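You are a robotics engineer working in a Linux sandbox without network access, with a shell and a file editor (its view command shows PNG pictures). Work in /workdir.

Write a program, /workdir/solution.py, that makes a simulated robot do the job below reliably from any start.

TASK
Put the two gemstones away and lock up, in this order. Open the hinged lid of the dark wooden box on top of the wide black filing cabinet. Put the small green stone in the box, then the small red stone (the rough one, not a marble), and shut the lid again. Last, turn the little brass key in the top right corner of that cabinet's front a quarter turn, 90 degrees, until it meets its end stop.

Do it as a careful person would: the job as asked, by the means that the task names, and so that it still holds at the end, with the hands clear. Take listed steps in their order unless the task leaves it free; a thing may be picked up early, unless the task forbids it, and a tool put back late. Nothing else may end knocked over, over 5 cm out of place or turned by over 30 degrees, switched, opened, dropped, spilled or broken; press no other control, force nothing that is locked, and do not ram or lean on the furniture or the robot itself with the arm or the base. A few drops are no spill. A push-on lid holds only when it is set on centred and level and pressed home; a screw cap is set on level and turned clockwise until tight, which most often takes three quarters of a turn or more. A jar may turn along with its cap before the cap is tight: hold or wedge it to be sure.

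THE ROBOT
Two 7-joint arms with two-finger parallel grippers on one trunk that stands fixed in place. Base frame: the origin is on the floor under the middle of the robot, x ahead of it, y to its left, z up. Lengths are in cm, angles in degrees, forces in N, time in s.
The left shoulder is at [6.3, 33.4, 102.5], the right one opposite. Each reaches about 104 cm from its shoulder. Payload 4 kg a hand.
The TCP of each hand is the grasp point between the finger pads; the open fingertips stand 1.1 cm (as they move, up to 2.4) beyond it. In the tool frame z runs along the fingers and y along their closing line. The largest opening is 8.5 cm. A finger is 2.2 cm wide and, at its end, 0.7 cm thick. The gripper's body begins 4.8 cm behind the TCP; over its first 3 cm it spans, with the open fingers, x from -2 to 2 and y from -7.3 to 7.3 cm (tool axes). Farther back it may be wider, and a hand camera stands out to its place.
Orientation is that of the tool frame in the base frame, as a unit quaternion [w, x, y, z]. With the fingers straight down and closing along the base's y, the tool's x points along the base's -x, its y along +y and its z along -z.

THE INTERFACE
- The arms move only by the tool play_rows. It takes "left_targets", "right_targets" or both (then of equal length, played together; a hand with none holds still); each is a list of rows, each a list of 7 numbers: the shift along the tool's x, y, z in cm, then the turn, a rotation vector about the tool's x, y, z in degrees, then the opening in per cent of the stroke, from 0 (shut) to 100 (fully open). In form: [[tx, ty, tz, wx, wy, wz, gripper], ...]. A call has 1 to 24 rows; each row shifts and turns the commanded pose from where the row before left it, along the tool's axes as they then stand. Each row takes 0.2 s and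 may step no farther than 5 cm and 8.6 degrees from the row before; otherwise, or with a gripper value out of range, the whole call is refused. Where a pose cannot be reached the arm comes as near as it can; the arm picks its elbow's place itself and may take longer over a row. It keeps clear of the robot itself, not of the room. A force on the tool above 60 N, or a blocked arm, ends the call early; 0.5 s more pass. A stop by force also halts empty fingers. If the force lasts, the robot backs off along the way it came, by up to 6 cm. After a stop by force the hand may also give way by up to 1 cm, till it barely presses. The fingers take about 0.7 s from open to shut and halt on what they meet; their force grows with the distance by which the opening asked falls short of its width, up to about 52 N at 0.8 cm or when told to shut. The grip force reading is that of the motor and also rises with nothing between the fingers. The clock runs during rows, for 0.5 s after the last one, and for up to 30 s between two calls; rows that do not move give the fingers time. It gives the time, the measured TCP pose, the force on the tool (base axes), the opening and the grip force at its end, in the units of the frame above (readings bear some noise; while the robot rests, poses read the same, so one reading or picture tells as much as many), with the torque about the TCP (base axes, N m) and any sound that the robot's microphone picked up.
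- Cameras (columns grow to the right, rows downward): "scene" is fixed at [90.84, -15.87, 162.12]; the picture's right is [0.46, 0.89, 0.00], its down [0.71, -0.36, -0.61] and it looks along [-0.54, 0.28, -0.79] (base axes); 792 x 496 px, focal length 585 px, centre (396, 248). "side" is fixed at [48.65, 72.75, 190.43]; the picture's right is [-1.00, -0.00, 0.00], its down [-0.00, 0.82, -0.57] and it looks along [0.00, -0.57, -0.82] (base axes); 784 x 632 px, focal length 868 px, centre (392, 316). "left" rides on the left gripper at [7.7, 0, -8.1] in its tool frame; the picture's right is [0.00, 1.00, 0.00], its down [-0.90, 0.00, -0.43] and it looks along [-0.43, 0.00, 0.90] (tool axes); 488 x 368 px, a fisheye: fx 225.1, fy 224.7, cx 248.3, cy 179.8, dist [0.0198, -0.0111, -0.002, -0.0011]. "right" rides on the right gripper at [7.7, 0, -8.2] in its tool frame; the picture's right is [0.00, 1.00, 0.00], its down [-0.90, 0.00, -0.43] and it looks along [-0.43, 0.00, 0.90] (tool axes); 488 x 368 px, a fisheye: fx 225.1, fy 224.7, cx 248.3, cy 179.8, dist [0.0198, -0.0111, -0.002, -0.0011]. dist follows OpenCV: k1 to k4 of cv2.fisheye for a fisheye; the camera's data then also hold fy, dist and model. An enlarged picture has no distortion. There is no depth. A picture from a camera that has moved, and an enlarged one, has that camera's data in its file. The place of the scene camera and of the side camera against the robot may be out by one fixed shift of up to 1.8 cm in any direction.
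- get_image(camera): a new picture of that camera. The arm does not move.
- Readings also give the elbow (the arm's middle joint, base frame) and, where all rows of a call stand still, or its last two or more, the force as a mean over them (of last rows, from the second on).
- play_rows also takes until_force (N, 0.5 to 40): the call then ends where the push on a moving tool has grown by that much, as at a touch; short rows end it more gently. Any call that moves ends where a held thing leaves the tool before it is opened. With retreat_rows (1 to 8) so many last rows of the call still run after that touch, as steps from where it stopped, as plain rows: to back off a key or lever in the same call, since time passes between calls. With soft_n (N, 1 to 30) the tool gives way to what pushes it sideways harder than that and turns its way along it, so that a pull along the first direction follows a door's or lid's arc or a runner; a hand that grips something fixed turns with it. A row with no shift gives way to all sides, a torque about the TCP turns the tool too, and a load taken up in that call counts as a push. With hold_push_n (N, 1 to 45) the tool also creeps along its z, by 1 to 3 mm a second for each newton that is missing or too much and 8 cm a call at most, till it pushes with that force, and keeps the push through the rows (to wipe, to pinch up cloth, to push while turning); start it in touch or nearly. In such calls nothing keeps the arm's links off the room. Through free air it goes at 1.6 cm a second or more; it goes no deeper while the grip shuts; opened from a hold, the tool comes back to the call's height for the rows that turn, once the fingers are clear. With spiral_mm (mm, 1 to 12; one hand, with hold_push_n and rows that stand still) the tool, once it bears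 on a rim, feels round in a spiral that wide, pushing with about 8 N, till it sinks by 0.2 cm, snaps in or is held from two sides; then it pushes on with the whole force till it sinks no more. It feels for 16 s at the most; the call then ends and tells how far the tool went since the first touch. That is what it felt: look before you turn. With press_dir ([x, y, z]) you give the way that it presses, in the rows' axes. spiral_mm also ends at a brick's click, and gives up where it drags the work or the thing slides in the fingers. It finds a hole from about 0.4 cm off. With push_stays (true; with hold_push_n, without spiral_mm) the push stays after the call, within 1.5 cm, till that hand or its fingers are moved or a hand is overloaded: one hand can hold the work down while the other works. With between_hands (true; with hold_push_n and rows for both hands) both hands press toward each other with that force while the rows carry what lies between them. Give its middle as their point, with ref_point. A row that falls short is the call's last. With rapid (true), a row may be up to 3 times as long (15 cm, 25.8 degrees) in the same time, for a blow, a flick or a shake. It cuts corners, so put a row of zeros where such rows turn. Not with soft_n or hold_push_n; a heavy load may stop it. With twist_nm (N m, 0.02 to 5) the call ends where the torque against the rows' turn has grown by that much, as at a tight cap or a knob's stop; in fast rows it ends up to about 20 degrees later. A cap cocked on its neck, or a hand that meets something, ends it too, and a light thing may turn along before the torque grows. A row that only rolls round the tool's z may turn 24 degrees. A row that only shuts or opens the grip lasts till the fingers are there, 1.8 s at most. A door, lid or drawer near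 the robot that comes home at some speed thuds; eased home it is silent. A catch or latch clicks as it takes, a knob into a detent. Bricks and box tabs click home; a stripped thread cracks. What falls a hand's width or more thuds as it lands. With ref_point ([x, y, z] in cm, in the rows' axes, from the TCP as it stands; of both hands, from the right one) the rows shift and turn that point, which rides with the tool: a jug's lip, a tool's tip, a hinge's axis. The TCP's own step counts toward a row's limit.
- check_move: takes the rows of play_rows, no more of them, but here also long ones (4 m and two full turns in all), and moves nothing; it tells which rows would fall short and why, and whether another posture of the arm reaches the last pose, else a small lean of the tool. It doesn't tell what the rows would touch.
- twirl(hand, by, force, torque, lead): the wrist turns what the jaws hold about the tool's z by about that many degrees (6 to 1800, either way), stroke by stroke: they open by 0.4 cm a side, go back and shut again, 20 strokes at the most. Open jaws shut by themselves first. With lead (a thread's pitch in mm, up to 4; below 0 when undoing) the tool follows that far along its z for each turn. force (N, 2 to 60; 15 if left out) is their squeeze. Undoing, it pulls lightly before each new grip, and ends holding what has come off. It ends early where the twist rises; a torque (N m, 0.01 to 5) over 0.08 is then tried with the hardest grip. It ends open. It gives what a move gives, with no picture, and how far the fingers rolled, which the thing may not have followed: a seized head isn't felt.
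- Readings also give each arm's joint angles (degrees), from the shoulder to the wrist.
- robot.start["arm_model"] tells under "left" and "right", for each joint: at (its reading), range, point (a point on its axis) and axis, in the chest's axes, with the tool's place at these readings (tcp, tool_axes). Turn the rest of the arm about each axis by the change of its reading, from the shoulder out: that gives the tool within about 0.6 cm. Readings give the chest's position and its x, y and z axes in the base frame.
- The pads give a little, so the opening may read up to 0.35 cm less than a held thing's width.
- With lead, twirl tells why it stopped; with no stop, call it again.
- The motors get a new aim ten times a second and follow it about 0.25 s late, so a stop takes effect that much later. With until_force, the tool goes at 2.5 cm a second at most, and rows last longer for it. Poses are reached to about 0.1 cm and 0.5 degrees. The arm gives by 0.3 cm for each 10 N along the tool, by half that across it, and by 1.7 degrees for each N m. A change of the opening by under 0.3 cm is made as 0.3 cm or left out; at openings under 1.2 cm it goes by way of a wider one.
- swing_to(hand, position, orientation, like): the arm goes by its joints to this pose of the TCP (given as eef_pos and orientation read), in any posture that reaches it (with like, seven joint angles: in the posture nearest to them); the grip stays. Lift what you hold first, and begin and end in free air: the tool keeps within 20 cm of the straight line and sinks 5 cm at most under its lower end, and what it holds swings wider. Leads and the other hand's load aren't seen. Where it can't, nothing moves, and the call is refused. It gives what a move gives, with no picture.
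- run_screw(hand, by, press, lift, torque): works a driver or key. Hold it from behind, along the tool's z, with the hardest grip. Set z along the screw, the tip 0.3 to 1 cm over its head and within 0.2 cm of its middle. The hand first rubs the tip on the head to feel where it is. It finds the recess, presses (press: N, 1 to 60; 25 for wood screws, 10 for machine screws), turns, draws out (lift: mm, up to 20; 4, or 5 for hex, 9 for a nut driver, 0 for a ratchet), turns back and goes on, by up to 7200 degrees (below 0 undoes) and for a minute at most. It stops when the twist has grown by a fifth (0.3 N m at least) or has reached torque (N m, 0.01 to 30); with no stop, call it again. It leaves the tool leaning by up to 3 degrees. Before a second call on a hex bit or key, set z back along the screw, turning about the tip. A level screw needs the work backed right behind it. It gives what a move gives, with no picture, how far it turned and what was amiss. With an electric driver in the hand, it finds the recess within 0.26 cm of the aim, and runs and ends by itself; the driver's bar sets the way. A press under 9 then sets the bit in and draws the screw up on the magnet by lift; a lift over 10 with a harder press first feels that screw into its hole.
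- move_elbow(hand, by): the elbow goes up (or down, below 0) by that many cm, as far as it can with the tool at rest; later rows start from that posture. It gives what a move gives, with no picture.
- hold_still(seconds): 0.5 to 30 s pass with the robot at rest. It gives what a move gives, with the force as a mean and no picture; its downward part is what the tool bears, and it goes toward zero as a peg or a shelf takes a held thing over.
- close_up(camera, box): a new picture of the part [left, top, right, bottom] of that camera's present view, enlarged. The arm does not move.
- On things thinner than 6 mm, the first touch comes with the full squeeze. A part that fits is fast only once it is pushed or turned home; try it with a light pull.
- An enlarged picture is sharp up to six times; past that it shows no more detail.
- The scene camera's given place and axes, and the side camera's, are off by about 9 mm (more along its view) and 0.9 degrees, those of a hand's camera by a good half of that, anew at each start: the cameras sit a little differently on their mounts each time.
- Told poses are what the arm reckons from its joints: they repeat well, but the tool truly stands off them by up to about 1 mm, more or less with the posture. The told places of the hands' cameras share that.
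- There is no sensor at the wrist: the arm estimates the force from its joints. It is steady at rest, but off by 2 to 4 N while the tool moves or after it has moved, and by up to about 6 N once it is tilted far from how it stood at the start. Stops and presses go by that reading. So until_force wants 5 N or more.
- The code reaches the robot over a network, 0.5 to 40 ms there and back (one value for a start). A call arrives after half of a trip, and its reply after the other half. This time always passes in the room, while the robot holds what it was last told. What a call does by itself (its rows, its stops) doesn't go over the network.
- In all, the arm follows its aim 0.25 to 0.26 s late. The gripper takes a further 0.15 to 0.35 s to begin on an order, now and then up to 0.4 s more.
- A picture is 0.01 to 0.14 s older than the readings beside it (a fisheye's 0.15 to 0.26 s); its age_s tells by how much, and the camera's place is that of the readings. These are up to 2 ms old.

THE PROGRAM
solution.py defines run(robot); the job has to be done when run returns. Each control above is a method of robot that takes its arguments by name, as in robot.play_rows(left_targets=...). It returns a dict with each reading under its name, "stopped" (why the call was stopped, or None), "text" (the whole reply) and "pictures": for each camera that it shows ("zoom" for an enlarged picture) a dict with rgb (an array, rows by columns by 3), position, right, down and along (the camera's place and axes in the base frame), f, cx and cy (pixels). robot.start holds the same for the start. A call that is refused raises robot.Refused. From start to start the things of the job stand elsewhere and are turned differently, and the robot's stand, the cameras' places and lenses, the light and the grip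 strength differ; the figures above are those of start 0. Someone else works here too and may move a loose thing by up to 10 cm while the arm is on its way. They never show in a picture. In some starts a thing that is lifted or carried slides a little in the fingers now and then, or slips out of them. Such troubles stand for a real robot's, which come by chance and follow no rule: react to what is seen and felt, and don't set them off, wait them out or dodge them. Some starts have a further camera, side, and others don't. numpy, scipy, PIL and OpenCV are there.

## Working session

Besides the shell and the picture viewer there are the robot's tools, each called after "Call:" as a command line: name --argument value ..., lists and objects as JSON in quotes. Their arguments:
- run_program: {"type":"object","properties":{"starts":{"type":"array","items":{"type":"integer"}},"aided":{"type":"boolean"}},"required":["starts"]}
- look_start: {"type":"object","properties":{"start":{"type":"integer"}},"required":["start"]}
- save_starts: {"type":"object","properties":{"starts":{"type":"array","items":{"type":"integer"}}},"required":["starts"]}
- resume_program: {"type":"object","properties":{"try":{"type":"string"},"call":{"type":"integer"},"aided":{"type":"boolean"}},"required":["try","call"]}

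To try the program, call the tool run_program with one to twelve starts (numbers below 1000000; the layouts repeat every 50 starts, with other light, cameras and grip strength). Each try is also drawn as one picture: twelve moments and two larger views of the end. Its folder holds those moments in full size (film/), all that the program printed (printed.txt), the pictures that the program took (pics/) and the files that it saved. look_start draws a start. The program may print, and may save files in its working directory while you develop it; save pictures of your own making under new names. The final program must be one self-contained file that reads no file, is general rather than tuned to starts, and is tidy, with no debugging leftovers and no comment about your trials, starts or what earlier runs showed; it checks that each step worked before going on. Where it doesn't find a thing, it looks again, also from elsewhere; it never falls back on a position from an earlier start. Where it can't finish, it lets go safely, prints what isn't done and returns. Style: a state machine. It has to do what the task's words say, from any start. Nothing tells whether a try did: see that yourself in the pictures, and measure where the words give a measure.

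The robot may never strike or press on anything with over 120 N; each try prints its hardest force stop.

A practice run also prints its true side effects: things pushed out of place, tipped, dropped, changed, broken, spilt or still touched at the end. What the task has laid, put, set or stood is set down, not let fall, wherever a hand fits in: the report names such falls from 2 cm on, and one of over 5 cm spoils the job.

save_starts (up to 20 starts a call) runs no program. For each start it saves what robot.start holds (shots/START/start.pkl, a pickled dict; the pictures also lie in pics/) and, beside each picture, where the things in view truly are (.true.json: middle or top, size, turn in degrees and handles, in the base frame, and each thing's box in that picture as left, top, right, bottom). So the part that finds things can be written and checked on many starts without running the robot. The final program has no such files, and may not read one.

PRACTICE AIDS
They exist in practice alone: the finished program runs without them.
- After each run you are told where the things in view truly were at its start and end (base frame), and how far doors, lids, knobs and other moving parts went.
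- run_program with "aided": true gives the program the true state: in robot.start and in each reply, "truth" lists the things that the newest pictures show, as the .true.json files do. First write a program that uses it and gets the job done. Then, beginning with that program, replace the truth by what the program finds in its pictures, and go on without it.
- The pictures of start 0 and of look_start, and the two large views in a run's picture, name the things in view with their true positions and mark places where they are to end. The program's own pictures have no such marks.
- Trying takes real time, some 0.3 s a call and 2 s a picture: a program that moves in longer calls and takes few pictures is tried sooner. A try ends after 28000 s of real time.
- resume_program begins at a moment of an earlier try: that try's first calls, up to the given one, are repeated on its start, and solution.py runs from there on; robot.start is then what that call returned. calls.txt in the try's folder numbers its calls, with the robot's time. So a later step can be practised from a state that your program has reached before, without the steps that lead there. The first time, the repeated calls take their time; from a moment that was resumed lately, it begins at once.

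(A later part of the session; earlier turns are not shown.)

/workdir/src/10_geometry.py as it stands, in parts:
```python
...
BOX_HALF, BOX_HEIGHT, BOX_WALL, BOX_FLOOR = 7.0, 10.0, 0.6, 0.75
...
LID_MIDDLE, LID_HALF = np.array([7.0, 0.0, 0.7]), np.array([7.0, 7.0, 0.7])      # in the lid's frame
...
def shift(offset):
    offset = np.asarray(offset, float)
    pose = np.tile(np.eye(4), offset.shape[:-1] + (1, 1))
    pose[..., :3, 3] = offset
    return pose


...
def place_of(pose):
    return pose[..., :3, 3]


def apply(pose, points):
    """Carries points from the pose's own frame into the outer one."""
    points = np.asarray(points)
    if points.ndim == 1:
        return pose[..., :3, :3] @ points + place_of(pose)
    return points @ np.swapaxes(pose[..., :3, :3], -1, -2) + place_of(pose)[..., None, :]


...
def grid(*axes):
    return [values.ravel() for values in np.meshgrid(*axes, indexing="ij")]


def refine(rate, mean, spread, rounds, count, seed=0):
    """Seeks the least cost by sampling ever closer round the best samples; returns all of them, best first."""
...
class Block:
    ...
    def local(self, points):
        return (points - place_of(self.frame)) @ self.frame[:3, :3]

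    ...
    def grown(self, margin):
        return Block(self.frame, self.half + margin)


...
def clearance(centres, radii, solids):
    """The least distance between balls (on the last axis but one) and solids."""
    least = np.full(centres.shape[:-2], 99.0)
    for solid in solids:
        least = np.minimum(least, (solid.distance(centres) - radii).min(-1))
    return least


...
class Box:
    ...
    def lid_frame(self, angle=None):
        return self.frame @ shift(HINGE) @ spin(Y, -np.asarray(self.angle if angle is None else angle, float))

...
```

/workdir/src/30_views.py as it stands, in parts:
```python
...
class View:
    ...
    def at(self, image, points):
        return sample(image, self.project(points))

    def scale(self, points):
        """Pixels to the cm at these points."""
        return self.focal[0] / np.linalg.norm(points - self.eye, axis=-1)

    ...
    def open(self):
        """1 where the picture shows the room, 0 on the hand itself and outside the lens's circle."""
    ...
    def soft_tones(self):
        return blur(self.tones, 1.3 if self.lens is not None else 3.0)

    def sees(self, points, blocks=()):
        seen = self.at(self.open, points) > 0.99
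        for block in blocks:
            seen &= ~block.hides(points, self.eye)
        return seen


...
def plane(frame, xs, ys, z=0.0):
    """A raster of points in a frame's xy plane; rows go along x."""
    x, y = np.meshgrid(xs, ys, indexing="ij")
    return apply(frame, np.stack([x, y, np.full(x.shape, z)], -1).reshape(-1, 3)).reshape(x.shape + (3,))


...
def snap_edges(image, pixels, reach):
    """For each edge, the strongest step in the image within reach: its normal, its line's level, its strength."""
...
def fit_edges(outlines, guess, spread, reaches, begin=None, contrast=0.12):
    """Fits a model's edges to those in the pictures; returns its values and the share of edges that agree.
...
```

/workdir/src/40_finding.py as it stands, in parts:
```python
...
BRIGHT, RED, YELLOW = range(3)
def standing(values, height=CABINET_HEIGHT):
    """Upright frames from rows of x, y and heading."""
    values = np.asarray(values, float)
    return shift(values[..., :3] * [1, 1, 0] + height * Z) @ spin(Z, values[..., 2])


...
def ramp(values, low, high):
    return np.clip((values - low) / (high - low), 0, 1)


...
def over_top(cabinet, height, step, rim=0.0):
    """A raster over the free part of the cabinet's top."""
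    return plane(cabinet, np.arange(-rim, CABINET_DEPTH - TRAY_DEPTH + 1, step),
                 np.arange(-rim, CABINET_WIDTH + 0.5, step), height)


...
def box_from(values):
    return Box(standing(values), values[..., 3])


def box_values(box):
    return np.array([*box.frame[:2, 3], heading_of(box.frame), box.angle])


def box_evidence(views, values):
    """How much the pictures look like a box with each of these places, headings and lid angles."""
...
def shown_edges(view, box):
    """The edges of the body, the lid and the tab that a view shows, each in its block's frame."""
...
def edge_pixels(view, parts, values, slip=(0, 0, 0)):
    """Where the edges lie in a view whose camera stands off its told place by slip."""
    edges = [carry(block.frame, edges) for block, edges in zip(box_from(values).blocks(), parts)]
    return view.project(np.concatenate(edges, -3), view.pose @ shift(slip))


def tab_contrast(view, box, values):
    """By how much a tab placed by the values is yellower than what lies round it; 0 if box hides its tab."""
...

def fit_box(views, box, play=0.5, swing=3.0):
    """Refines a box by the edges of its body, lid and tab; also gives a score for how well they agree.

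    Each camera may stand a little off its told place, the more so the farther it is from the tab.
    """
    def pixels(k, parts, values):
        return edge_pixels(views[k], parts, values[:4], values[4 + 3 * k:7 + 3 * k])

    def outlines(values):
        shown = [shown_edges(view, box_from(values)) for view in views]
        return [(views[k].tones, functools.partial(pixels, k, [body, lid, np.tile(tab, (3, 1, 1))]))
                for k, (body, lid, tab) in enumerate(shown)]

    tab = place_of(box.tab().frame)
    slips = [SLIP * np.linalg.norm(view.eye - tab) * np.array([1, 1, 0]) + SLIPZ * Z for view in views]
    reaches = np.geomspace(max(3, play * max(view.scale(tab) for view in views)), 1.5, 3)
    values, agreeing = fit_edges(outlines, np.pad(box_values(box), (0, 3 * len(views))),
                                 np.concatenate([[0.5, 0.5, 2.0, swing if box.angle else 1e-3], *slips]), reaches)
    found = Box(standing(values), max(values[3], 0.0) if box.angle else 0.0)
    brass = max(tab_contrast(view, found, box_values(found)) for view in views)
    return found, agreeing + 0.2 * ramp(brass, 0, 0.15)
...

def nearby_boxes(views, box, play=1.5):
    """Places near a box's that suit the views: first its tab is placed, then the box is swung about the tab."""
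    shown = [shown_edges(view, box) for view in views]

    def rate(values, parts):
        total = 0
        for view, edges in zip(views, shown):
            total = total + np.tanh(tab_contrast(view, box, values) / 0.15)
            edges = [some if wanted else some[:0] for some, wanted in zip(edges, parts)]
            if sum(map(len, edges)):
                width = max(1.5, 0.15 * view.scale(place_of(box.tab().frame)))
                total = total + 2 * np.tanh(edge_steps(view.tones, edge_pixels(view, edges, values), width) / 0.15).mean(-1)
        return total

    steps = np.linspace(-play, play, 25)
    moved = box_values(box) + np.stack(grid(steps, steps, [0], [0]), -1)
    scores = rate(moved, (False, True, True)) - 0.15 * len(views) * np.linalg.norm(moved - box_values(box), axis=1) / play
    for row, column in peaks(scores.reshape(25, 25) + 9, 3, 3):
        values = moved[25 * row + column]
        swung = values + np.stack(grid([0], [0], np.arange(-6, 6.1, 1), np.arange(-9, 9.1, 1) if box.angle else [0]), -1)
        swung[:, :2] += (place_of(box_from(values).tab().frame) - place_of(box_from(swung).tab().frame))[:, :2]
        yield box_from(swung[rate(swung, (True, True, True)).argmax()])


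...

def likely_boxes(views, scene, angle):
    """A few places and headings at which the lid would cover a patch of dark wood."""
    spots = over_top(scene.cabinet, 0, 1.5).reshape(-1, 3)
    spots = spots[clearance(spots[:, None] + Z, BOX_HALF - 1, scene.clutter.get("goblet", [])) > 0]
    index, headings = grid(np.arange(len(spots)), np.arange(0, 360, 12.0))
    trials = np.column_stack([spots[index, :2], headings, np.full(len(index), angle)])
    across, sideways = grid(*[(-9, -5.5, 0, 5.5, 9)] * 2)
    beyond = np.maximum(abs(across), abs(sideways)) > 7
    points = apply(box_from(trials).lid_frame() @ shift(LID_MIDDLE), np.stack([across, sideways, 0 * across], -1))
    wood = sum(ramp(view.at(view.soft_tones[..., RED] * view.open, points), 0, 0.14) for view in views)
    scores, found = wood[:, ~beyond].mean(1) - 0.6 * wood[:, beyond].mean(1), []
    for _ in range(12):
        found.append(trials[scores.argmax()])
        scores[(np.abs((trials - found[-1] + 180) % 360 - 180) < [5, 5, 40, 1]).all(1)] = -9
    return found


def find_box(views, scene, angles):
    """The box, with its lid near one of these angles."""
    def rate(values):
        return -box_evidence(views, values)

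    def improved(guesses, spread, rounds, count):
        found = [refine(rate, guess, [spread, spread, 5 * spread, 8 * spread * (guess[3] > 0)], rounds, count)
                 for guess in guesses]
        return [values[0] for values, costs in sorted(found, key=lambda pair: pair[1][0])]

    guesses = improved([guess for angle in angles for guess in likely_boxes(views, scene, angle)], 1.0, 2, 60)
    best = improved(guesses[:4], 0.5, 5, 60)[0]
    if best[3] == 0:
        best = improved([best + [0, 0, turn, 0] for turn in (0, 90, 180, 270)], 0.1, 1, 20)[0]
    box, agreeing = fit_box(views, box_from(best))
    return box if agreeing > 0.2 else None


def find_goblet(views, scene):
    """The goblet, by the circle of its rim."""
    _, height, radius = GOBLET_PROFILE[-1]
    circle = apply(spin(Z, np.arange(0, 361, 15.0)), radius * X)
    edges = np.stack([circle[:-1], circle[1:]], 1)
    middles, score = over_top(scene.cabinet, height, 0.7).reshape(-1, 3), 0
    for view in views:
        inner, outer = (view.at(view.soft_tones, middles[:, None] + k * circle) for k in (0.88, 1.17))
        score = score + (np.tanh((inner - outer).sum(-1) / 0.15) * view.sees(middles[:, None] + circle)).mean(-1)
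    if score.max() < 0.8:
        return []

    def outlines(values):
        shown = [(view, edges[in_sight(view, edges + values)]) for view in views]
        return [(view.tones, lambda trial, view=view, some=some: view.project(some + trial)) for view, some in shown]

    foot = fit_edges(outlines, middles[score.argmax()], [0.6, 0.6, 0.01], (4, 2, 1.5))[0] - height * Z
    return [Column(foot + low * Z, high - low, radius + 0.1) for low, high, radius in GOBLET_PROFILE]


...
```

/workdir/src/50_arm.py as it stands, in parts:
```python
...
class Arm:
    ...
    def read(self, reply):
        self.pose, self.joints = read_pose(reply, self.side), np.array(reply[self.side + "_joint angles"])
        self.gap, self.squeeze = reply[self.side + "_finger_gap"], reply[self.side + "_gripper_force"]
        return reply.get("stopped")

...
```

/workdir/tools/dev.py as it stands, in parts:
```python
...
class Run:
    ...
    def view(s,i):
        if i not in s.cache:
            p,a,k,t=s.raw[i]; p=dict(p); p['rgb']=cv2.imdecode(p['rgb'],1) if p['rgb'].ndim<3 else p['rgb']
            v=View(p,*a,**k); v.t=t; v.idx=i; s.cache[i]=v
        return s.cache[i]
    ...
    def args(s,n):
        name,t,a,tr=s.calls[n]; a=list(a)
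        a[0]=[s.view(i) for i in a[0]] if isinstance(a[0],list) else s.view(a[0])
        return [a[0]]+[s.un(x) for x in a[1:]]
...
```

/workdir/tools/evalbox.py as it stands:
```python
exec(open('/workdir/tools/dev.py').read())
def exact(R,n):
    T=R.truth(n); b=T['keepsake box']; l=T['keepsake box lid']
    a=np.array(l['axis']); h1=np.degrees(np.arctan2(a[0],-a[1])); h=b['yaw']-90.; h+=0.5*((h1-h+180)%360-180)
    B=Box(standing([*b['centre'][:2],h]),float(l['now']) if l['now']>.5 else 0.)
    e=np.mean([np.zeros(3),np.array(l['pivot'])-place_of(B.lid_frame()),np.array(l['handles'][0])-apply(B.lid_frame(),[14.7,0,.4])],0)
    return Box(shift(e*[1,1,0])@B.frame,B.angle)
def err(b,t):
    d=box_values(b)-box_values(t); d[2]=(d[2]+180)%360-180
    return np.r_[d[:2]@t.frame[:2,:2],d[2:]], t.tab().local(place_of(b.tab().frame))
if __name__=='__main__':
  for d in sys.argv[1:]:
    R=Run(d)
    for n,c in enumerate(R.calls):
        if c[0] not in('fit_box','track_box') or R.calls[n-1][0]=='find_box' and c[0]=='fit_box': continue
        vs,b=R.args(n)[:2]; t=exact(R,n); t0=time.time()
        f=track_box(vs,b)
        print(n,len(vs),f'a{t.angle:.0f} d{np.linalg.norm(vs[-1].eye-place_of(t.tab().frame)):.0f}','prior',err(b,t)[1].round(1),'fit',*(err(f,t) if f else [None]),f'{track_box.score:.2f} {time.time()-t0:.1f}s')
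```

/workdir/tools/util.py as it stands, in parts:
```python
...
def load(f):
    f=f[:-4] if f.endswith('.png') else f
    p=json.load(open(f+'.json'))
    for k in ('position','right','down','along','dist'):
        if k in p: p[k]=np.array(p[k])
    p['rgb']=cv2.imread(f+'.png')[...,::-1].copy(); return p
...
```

View /workdir/view/a.jpg

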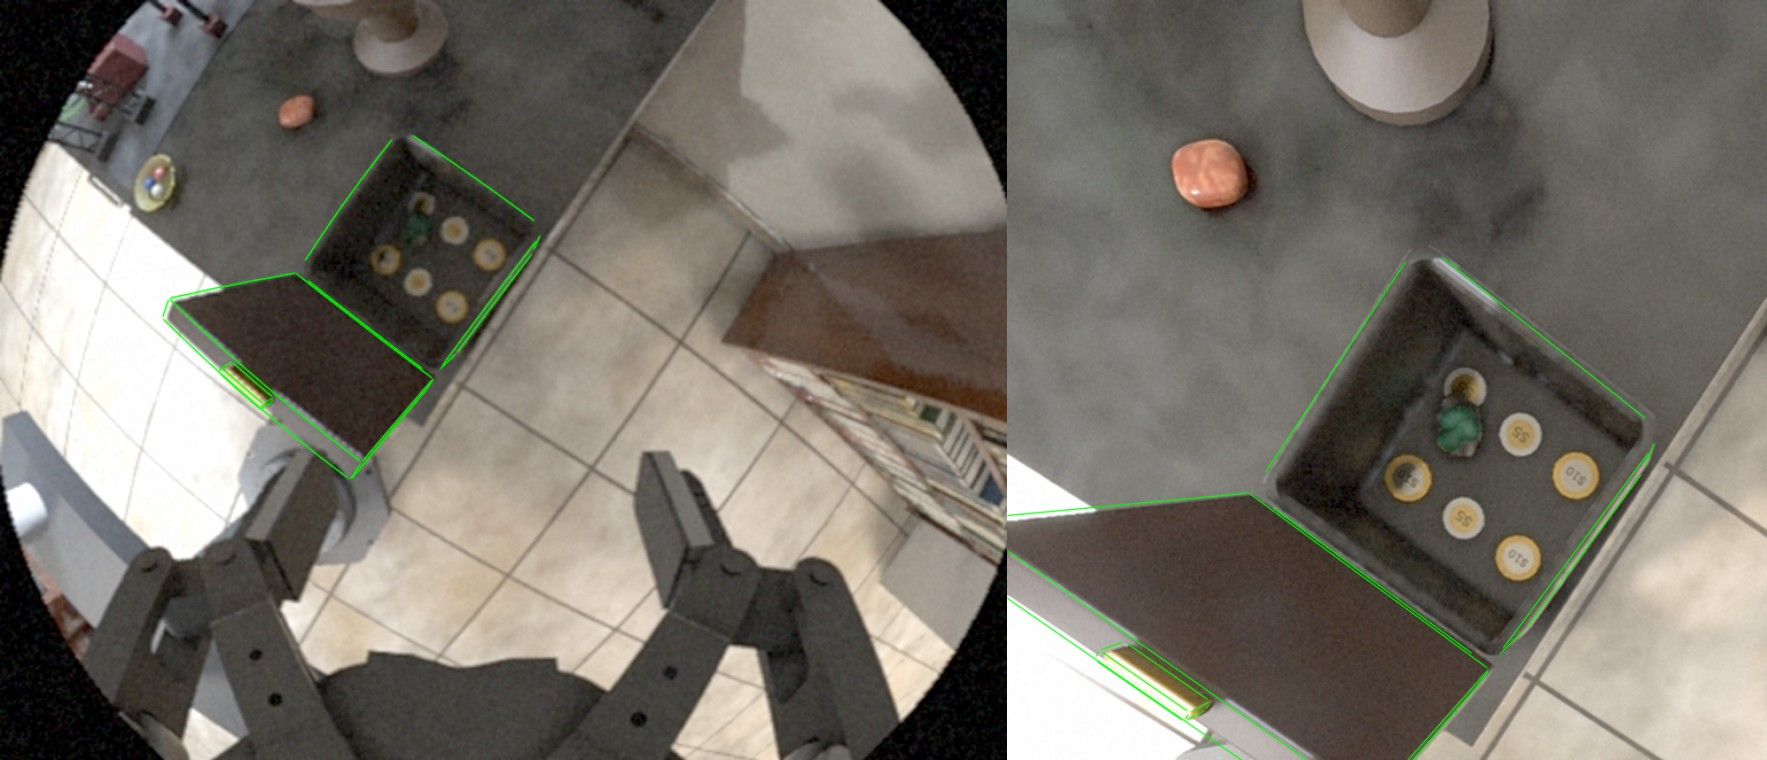

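```bash
cd /workdir && python3 - <<'E'
p='src/40_finding.py'; s=open(p).read()
a=s.index('def fit_box'); b=s.index('def nearby_boxes')
s=s[:a]+'''def woodiness(view, box):
    """How much the lid's face that a view shows, just inside its outline, looks like dark wood; NaN if unseen."""
    lid = box.lid()
    points = plane(lid.frame, *[np.linspace(-6.3, 6.3, 7)] * 2, 0.8 * np.sign(lid.local(view.eye)[2])).reshape(-1, 3)
    points = points[view.sees(points, [box.body().grown(-0.3)])]
    if len(points) < 8:
        return np.nan
    tones = view.at(view.soft_tones, points)
    alike = np.linalg.norm(tones - np.median(tones, 0), axis=1) < 0.2
    return np.mean(alike * ramp(tones[:, RED] - tones[:, YELLOW], WOOD[0], WOOD[1]))
WOOD=(0.0,0.05)


def fit_box(views, box, play=0.5, swing=3.0):
    """Refines a box by the edges of its body, lid and tab; also gives a score for how well it fits.

    Each camera may stand a little off its told place, the more so the farther it is from the tab.
    """
    def pixels(k, parts, values):
        return edge_pixels(views[k], parts, values[:4], values[4 + 3 * k:7 + 3 * k])

    def outlines(values):
        shown = [shown_edges(view, box_from(values)) for view in views]
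        return [(views[k].tones, functools.partial(pixels, k, [body, lid, np.tile(tab, (3, 1, 1))]))
                for k, (body, lid, tab) in enumerate(shown)]

    tab = place_of(box.tab().frame)
    slips = [SLIP * np.linalg.norm(view.eye - tab) * (X + Y) + SLIPZ * Z for view in views]
    reaches = np.geomspace(max(3, play * max(view.scale(tab) for view in views)), 1.5, 3)
    values, agreeing = fit_edges(outlines, np.pad(box_values(box), (0, 3 * len(views))),
                                 np.concatenate([[0.5, 0.5, 2.0, swing if box.angle else 1e-3], *slips]), reaches)
    found = Box(standing(values), max(values[3], 0.0) if box.angle else 0.0)
    brass = max(tab_contrast(view, found, box_values(found)) for view in views)
    wood = [share for share in (woodiness(view, found) for view in views) if np.isfinite(share)]
    marks=[(pixels(values),*snap_edges(image,pixels(values),1.5)) for image,pixels in outlines(values) if len(pixels(values))]
    fit_box.info=dict(brass=float(brass),wood=np.mean(wood) if wood else 0.5,agree=agreeing,
       miss=np.concatenate([(n*p.mean(1)).sum(-1)-l for p,n,l,_ in marks] or [[9]]),st=np.concatenate([m[3] for m in marks] or [[0]]))
    return found, agreeing + 0.2 * ramp(brass, 0, 0.15)
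SLIP,SLIPZ=0.002,0.1


'''+s[b:]
a=s.index('def likely_boxes'); b=s.index('def find_goblet')
s=s[:a]+'''def likely_boxes(views, scene, angle):
    """A few places and headings at which the lid would cover a patch of dark wood."""
    spots = over_top(scene.cabinet, 0, 1.5, rim=-3.0).reshape(-1, 3)
    spots = spots[clearance(spots[:, None] + Z, BOX_HALF - 1, scene.clutter.get("goblet", [])) > 0]
    index, headings = grid(np.arange(len(spots)), np.arange(0, 360 if angle else 90, 12.0))
    trials = np.column_stack([spots[index, :2], headings, np.full(len(index), angle)])
    across, sideways = grid(*[(-9, -5.5, 0, 5.5, 9)] * 2)
    beyond = np.maximum(abs(across), abs(sideways)) > 7
    points = apply(box_from(trials).lid_frame() @ shift(LID_MIDDLE), np.stack([across, sideways, 0 * across], -1))
    wood = sum(ramp(view.at((view.soft_tones[..., RED] - view.soft_tones[..., YELLOW]) * view.open, points), 0, 0.08) for view in views)
    scores, found = wood[:, ~beyond].mean(1) - 0.6 * wood[:, beyond].mean(1), []
    for _ in range(8):
        found.append(trials[scores.argmax()])
        scores[(np.abs((trials - found[-1] + 180) % 360 - 180) < [5, 5, 40, 1]).all(1)] = -9
    return found


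def box_candidates(views, scene, angles):
    def rate(values):
        return -box_evidence(views, values)

    for angle in angles:
        guesses = likely_boxes(views, scene, angle)
        guesses += [np.append(box_values(scene.box)[:3], angle)] if scene.box else []
        found = [refine(rate, guess, [1, 1, 5, 8 * (angle > 0)], 5, 60) for guess in guesses]
        for k, (values, costs) in enumerate(found):
            turns = values[0] + np.outer([0] if angle else [0, 90, 180, 270], [0, 0, 1, 0])
            yield k, -costs[0], turns[rate(turns).argmin()]


def find_box(views, scene, angles):
    """The box, with its lid near one of these angles."""
    box, score = max((fit_box(views, box_from(g)) for *_, g in box_candidates(views, scene, angles)), key=lambda fit: fit[1])
    return box if score > 0.6 else None


'''+s[b:]
open(p,'w').write(s)
E
cat > /tmp/a.py <<'E'
exec(open('/workdir/tools/evalbox.py').read().split("if __name__")[0])
# lid colour statistics
for d in ['009_start0']+['010_start%d'%i for i in range(1,9)]:
    R=Run(d); out=[]
    for n,c in enumerate(R.calls):
        if c[0] not in('find_box','track_box','fit_box') or len(out)>9: continue
        try: t=exact(R,n)
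        except KeyError: continue
        for v in R.args(n)[0][:1 if c[0]!='find_box' else 2]:
            lid=t.lid(); P=plane(lid.frame,*[np.linspace(-6,6,7)]*2,.8*np.sign(lid.local(v.eye)[2])).reshape(-1,3); P=P[v.sees(P,[t.body().grown(-.3)])]
            if len(P)>8: m=np.median(v.at(v.soft_tones,P),0); out.append(f'{m[0]:.1f},{m[1]*100:.0f},{m[2]*100:.0f}')
    v=R.args(4)[0][0] if R.calls[4][0]=='find_box' else None
    if v:
        sc=R.args(4)[1]; g=sc.clutter['goblet'][0].foot; m=np.median(v.at(v.soft_tones,plane(shift(g),[-3,0,3],[-3,0,3],15).reshape(-1,3)),0); m2=np.median(v.at(v.soft_tones,over_top(sc.cabinet,0,4).reshape(-1,3)),0)
        out.append(f'| gob {m} top {m2}')
    print(d[-2:],*out)
E
python3 /tmp/a.py
```

```text
t0 2.0,11,-2 2.0,15,-2 2.0,11,-2 2.3,-4,-5 2.3,-4,-5 1.7,20,8 1.6,15,2 1.6,20,9 1.9,13,0 1.9,13,0 | gob [2.03 0.08 0.02] top [ 1.95 -0.03 -0.02]
t1 1.8,16,-1 1.8,14,-1 2.2,1,-3 2.2,1,-3 1.6,35,3 1.7,25,1 1.6,39,4 1.6,30,1 1.6,37,3 2.0,2,-3 | gob [1.85 0.09 0.03] top [ 1.75 -0.03 -0.01]
t2 2.1,6,-4 2.2,1,-5 2.0,15,-3 2.0,15,-3 1.8,26,2 1.8,20,0 1.8,13,-0 | gob [2.05 0.08 0.02] top [ 1.94 -0.05 -0.03]
t3 1.8,15,-1 1.9,12,-2 2.1,0,-5 2.1,0,-5 1.9,14,-2 1.6,31,4 1.8,21,1 1.7,18,2 1.8,23,1 1.9,5,-5 | gob [1.91 0.09 0.02] top [ 1.8  -0.04 -0.01]
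t4 1.9,11,-3 1.9,4,-5 1.8,14,-2 1.8,14,-2 1.7,25,2 1.6,22,3 1.6,25,4 1.6,25,3 1.7,27,3 1.8,29,2 | gob [1.85 0.1  0.03] top [ 1.77 -0.05 -0.02]
t5 1.8,15,-1 1.8,14,-1 2.0,13,-3 2.0,13,-3 1.7,10,2 1.8,7,-2 1.5,29,-1 1.8,7,-2 1.5,28,-1 1.8,7,-2 | gob [1.91 0.09 0.02] top [ 1.77 -0.04 -0.02]
t6 1.9,14,-2 1.9,6,-3 2.2,1,-7 2.2,1,-7 1.5,24,6 1.5,21,3 2.0,9,-1 1.4,24,6 1.5,22,3 1.7,6,-2 | gob [1.7  0.09 0.04] top [ 1.8  -0.03 -0.02]
t7 1.8,14,-1 1.9,13,-1 1.9,-5,-5 1.9,-5,-5 1.6,23,4 1.6,22,4 1.6,22,4 1.7,22,3 1.6,24,4 1.9,15,1 | gob [1.93 0.07 0.01] top [ 1.8  -0.04 -0.02]
t8 1.9,16,-0 1.9,20,0 2.2,2,-6 2.2,2,-6 1.6,14,3 1.4,21,3 1.5,18,3 1.4,20,4 1.6,16,4 2.0,18,1 | gob [1.95 0.08 0.01] top [ 1.87 -0.04 -0.01]
```

```bash
cd /workdir && cat > tools/evalfind.py <<'E'
exec(open('/workdir/tools/evalbox.py').read().split("if __name__")[0])
def one(d):
    R=Run(d); out=[]; k=0
    for n,c in enumerate(R.calls):
        if c[0]!='find_box': continue
        k+=1
        if k>4: break
        vs,sc,an=R.args(n); 
        try: t=exact(R,n)
        except KeyError: continue
        t0=time.time(); C=[]
        for rank,ev,g in box_candidates(vs,sc,{0.} if k==1 else {0.,60.,90.}):
            f,s=fit_box(vs,box_from(g)); e=err(f,t); C.append(dict(fit_box.info,rank=rank,ev=ev,e=np.abs(e[1]).max()+np.abs(e[0][:2]).max(),v=box_values(f)))
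        out.append((d,n,'find',t.angle,C,time.time()-t0))
    rng=np.random.default_rng(0); k=0
    for n,c in enumerate(R.calls):
        if c[0]!='track_box': continue
        k+=1
        if k>11: break
        vs,b=R.args(n)[:2]; t=exact(R,n); t0=time.time(); C=[]
        cur=box_from(box_values(b)+rng.normal(0,1,4)*[.3,.3,1.2,1.5*(b.angle>0)])
        u=rng.uniform(0,6.3); moved=box_from(box_values(t)+np.r_[rng.uniform(3,8)*np.array([np.cos(u),np.sin(u)]),0,0]); wrong=replace(t,angle=0. if t.angle else 95.)
        for rank,p in enumerate((cur,moved,wrong)):
            for g in [p,*nearby_boxes(vs,p)]:
                f,s=fit_box(vs,g,.2); e=err(f,t); C.append(dict(fit_box.info,rank=rank,ev=0,e=np.abs(e[1]).max()+np.abs(e[0][:2]).max(),v=box_values(f)))
        out.append((d,n,f'track{len(vs)}',t.angle,C,time.time()-t0))
    return out
if __name__=='__main__':
    import multiprocessing as mp
    O=sum(mp.Pool(2).map(one,sys.argv[1:],1),[]); pickle.dump(O,open('/tmp/find.pkl','wb'))
E
cat > tools/scores.py <<'E'
import pickle,numpy as np,sys
np.set_printoptions(precision=2,suppress=True,linewidth=200)
O=pickle.load(open('/tmp/find.pkl','rb'))
ramp=lambda v,a,b:np.clip((v-a)/(b-a),0,1)
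def S(c,con,tol,wb,ww,lin=1): return np.mean(np.tanh(c['st']/con)**lin*np.exp(-.5*(c['miss']/tol)**2))+wb*ramp(c['brass'],0.03,.2)+ww*c['wood']
def table(f,show=False):
    res={}
    for d,n,k,a,C,t in O:
        good=[f(c) for c in C if c['e']<(1.6 if k=='find' else .9) and (k=='find' or c['rank']==0)]
        near=[f(c) for c in C if c['e']>=(1.6 if k=='find' else .9) and c['e']<3]; far=[f(c) for c in C if c['e']>=3]
        r=(max(good,default=0),max(near,default=0),max(far,default=0)); res.setdefault(k,[]).append(r)
        if show and (k=='find' or r[0]-r[1]<.08 or r[0]-r[2]<.2): print(d[-2:],n,k,int(a),np.array(r),f'{t:.0f}s',[c['rank'] for c in C if c['e']<1.6][:4] if k=='find' else '')
    return ' | '.join(f"{k} g{np.percentile([r[0] for r in R if r[0]],[0,10])} far{np.percentile([r[2] for r in R],[90,100])} m{np.percentile([r[0]-r[1] for r in R if r[0] and r[1]] or [9],[0,20])}" for k,R in res.items())
if len(sys.argv)>1: print(table(lambda c:S(c,*map(float,sys.argv[1:])),True))
else:
  for a in [(.12,.8,.2,0,2),(.12,.8,.2,.2,2),(.25,.8,.2,.2),(.25,.5,.2,.2),(.25,1.2,.2,.2),(.4,.8,.2,.2),(.25,.8,.2,.1),(.25,.8,.1,.2),(.1,.5,.2,.2)]: print(a,'\n  ',table(lambda c:S(c,*a)))
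E
export OMP_NUM_THREADS=1; time python3 tools/evalfind.py 010_start{1,2,3,4,5,6,7,8}; python3 tools/scores.py
```

```text
(0.12, 0.8, 0.2, 0, 2) 
   find g[0.58 0.73] far[0.53 0.63] m[0.24 0.26] | track2 g[0.57 0.7 ] far[0.55 0.73] m[0.02 0.18] | track3 g[0.72 0.76] far[0.5  0.63] m[0.03 0.25] | track1 g[0.45 0.51] far[0.53 0.54] m[-0.02  0.08]
(0.12, 0.8, 0.2, 0.2, 2) 
   find g[0.75 0.92] far[0.67 0.77] m[0.27 0.28] | track2 g[0.76 0.88] far[0.62 0.93] m[0.03 0.2 ] | track3 g[0.85 0.9 ] far[0.64 0.65] m[0.04 0.25] | track1 g[0.64 0.66] far[0.59 0.64] m[-0.02  0.07]
(0.25, 0.8, 0.2, 0.2) 
   find g[0.64 0.82] far[0.62 0.74] m[0.22 0.23] | track2 g[0.68 0.8 ] far[0.56 0.88] m[0.03 0.17] | track3 g[0.79 0.8 ] far[0.58 0.6 ] m[0.03 0.21] | track1 g[0.57 0.61] far[0.55 0.6 ] m[-0.02  0.06]
(0.25, 0.5, 0.2, 0.2) 
   find g[0.61 0.73] far[0.55 0.65] m[0.2  0.22] | track2 g[0.58 0.7 ] far[0.52 0.82] m[-0.    0.14] | track3 g[0.7  0.71] far[0.53 0.55] m[0.02 0.18] | track1 g[0.49 0.52] far[0.49 0.57] m[-0.02  0.04]
(0.25, 1.2, 0.2, 0.2) 
   find g[0.67 0.89] far[0.69 0.81] m[0.22 0.24] | track2 g[0.73 0.86] far[0.59 0.91] m[0.07 0.19] | track3 g[0.85 0.86] far[0.63 0.64] m[0.04 0.22] | track1 g[0.65 0.69] far[0.59 0.64] m[-0.02  0.08]
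(0.4, 0.8, 0.2, 0.2) 
   find g[0.51 0.71] far[0.54 0.67] m[0.17 0.19] | track2 g[0.56 0.68] far[0.49 0.79] m[0.02 0.15] | track3 g[0.67 0.69] far[0.52 0.54] m[0.03 0.16] | track1 g[0.48 0.51] far[0.46 0.54] m[-0.01  0.05]
(0.25, 0.8, 0.2, 0.1) 
   find g[0.56 0.73] far[0.55 0.65] m[0.21 0.21] | track2 g[0.58 0.71] far[0.5  0.78] m[0.02 0.16] | track3 g[0.71 0.75] far[0.52 0.53] m[0.03 0.21] | track1 g[0.51 0.51] far[0.49 0.52] m[-0.02  0.06]
(0.25, 0.8, 0.1, 0.2) 
   find g[0.64 0.72] far[0.54 0.64] m[0.22 0.23] | track2 g[0.66 0.71] far[0.5  0.78] m[0.03 0.17] | track3 g[0.69 0.71] far[0.5  0.54] m[0.03 0.21] | track1 g[0.57 0.61] far[0.5  0.52] m[-0.02  0.06]
(0.1, 0.5, 0.2, 0.2) 
   find g[0.85 0.89] far[0.68 0.72] m[0.21 0.28] | track2 g[0.66 0.82] far[0.64 0.93] m[0.   0.16] | track3 g[0.78 0.83] far[0.63 0.66] m[0.01 0.19] | track1 g[0.58 0.61] far[0.62 0.66] m[-0.02  0.02]
real	2m34.607s
user	4m46.393s
sys	0m1.154s
```

```bash
cd /workdir && python3 tools/scores.py .2 1.0 .15 .2
```

```text
t1 4 find 0 [0.95 0.   0.48] 2s [0, 1]
t1 33 find 0 [1.03 0.   0.55] 7s [0, 1, 8]
t1 39 find 0 [0.95 0.   0.58] 7s [0, 1, 2, 8]
t1 45 find 0 [0.99 0.   0.51] 6s [0, 1, 7, 8]
t1 7 track2 0 [0.  1.  0.4] 2s 
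t1 8 track3 0 [0.95 0.91 0.58] 4s 
t2 4 find 0 [0.91 0.   0.59] 2s [0, 1, 5]
t3 4 find 0 [0.91 0.   0.41] 2s [0, 3]
t4 4 find 0 [0.86 0.   0.4 ] 2s [0, 1, 4]
t5 4 find 0 [1.02 0.   0.51] 2s [0, 1]
t5 11 find 88 [0.94 0.62 0.6 ] 7s [2, 8]
t5 34 find 0 [0.94 0.   0.62] 7s [1, 5, 6, 8]
t5 40 find 0 [1.04 0.   0.58] 7s [0, 1, 8]
t5 26 track1 88 [0.66 0.57 0.59] 1s 
t5 30 track2 88 [1.   0.96 0.89] 2s 
t5 31 track3 88 [0.   1.05 0.53] 3s 
t6 4 find 0 [0.93 0.   0.52] 2s [0, 1]
t6 16 find 98 [0.97 0.   0.61] 7s [0, 8, 8]
t6 29 find 98 [0.87 0.62 0.66] 7s [0, 8, 8]
t6 42 find 98 [0.99 0.59 0.76] 7s [1, 8, 8]
t7 4 find 0 [0.94 0.   0.43] 2s [0, 1, 5]
t7 33 find 0 [0.9  0.   0.55] 7s [0, 1, 8, 8]
t7 39 find 0 [0.93 0.42 0.54] 6s [0, 1, 8]
t7 45 find 0 [0.97 0.73 0.51] 7s [0, 8]
t8 4 find 0 [0.92 0.   0.51] 2s [0, 1, 2, 3]
t8 32 find 0 [0.88 0.   0.61] 7s [1, 2, 8]
t8 38 find 0 [0.99 0.   0.67] 7s [1, 2, 8]
t8 44 find 0 [0.73 0.   0.62] 7s [1, 8]
t8 14 track1 99 [0.69 0.71 0.42] 1s 
t8 15 track2 99 [0.81 0.74 0.58] 3s 
find g[0.73 0.87] far[0.65 0.76] m[0.24 0.25] | track2 g[0.76 0.84] far[0.59 0.89] m[0.05 0.19] | track3 g[0.81 0.85] far[0.61 0.61] m[0.04 0.23] | track1 g[0.66 0.69] far[0.59 0.61] m[-0.02  0.07]
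```

```bash
cd /workdir && cat > /tmp/a.py <<'E'
import sys; sys.argv=['x','.2','1','.15','.2']
exec(open('/workdir/tools/scores.py').read().split('if len(sys.argv)')[0])
f=lambda c:c['agree']+.15*(ramp(c['brass'],.03,.2) if c['brass']!=0 else .5)+.2*c['wood']
print(table(f))
for kind in('track1','track2','track3'):
    print(kind,'moved',np.sort([max([f(c) for c in C if c['rank']==1 and c['e']>2] or [0]) for d,n,k,a,C,t in O if k==kind])[-5:],'state',np.sort([max([f(c) for c in C if c['rank']==2 and c['e']>2]or[0]) for d,n,k,a,C,t in O if k==kind])[-5:],
     'good',np.sort([max([f(c) for c in C if c['rank']==0]) for d,n,k,a,C,t in O if k==kind])[:6])
E
python3 /tmp/a.py
```

```text
find g[0.88 0.93] far[0.64 0.73] m[0.28 0.29] | track2 g[0.78 0.88] far[0.61 0.86] m[0.01 0.21] | track3 g[0.85 0.89] far[0.62 0.74] m[0.04 0.27] | track1 g[0.7  0.76] far[0.61 0.66] m[-0.03  0.05]
track1 moved [0.47 0.5  0.57 0.58 0.61] state [0.56 0.58 0.59 0.6  0.66] good [0.7  0.78 0.82 0.84 0.84 0.84]
track2 moved [0.5  0.53 0.55 0.61 0.86] state [0.58 0.6  0.6  0.61 0.74] good [0.78 0.86 0.86 0.86 0.88 0.89]
track3 moved [0.55 0.57 0.57 0.6  0.62] state [0.53 0.53 0.56 0.57 0.74] good [0.85 0.88 0.9  0.9  0.93 0.95]
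```

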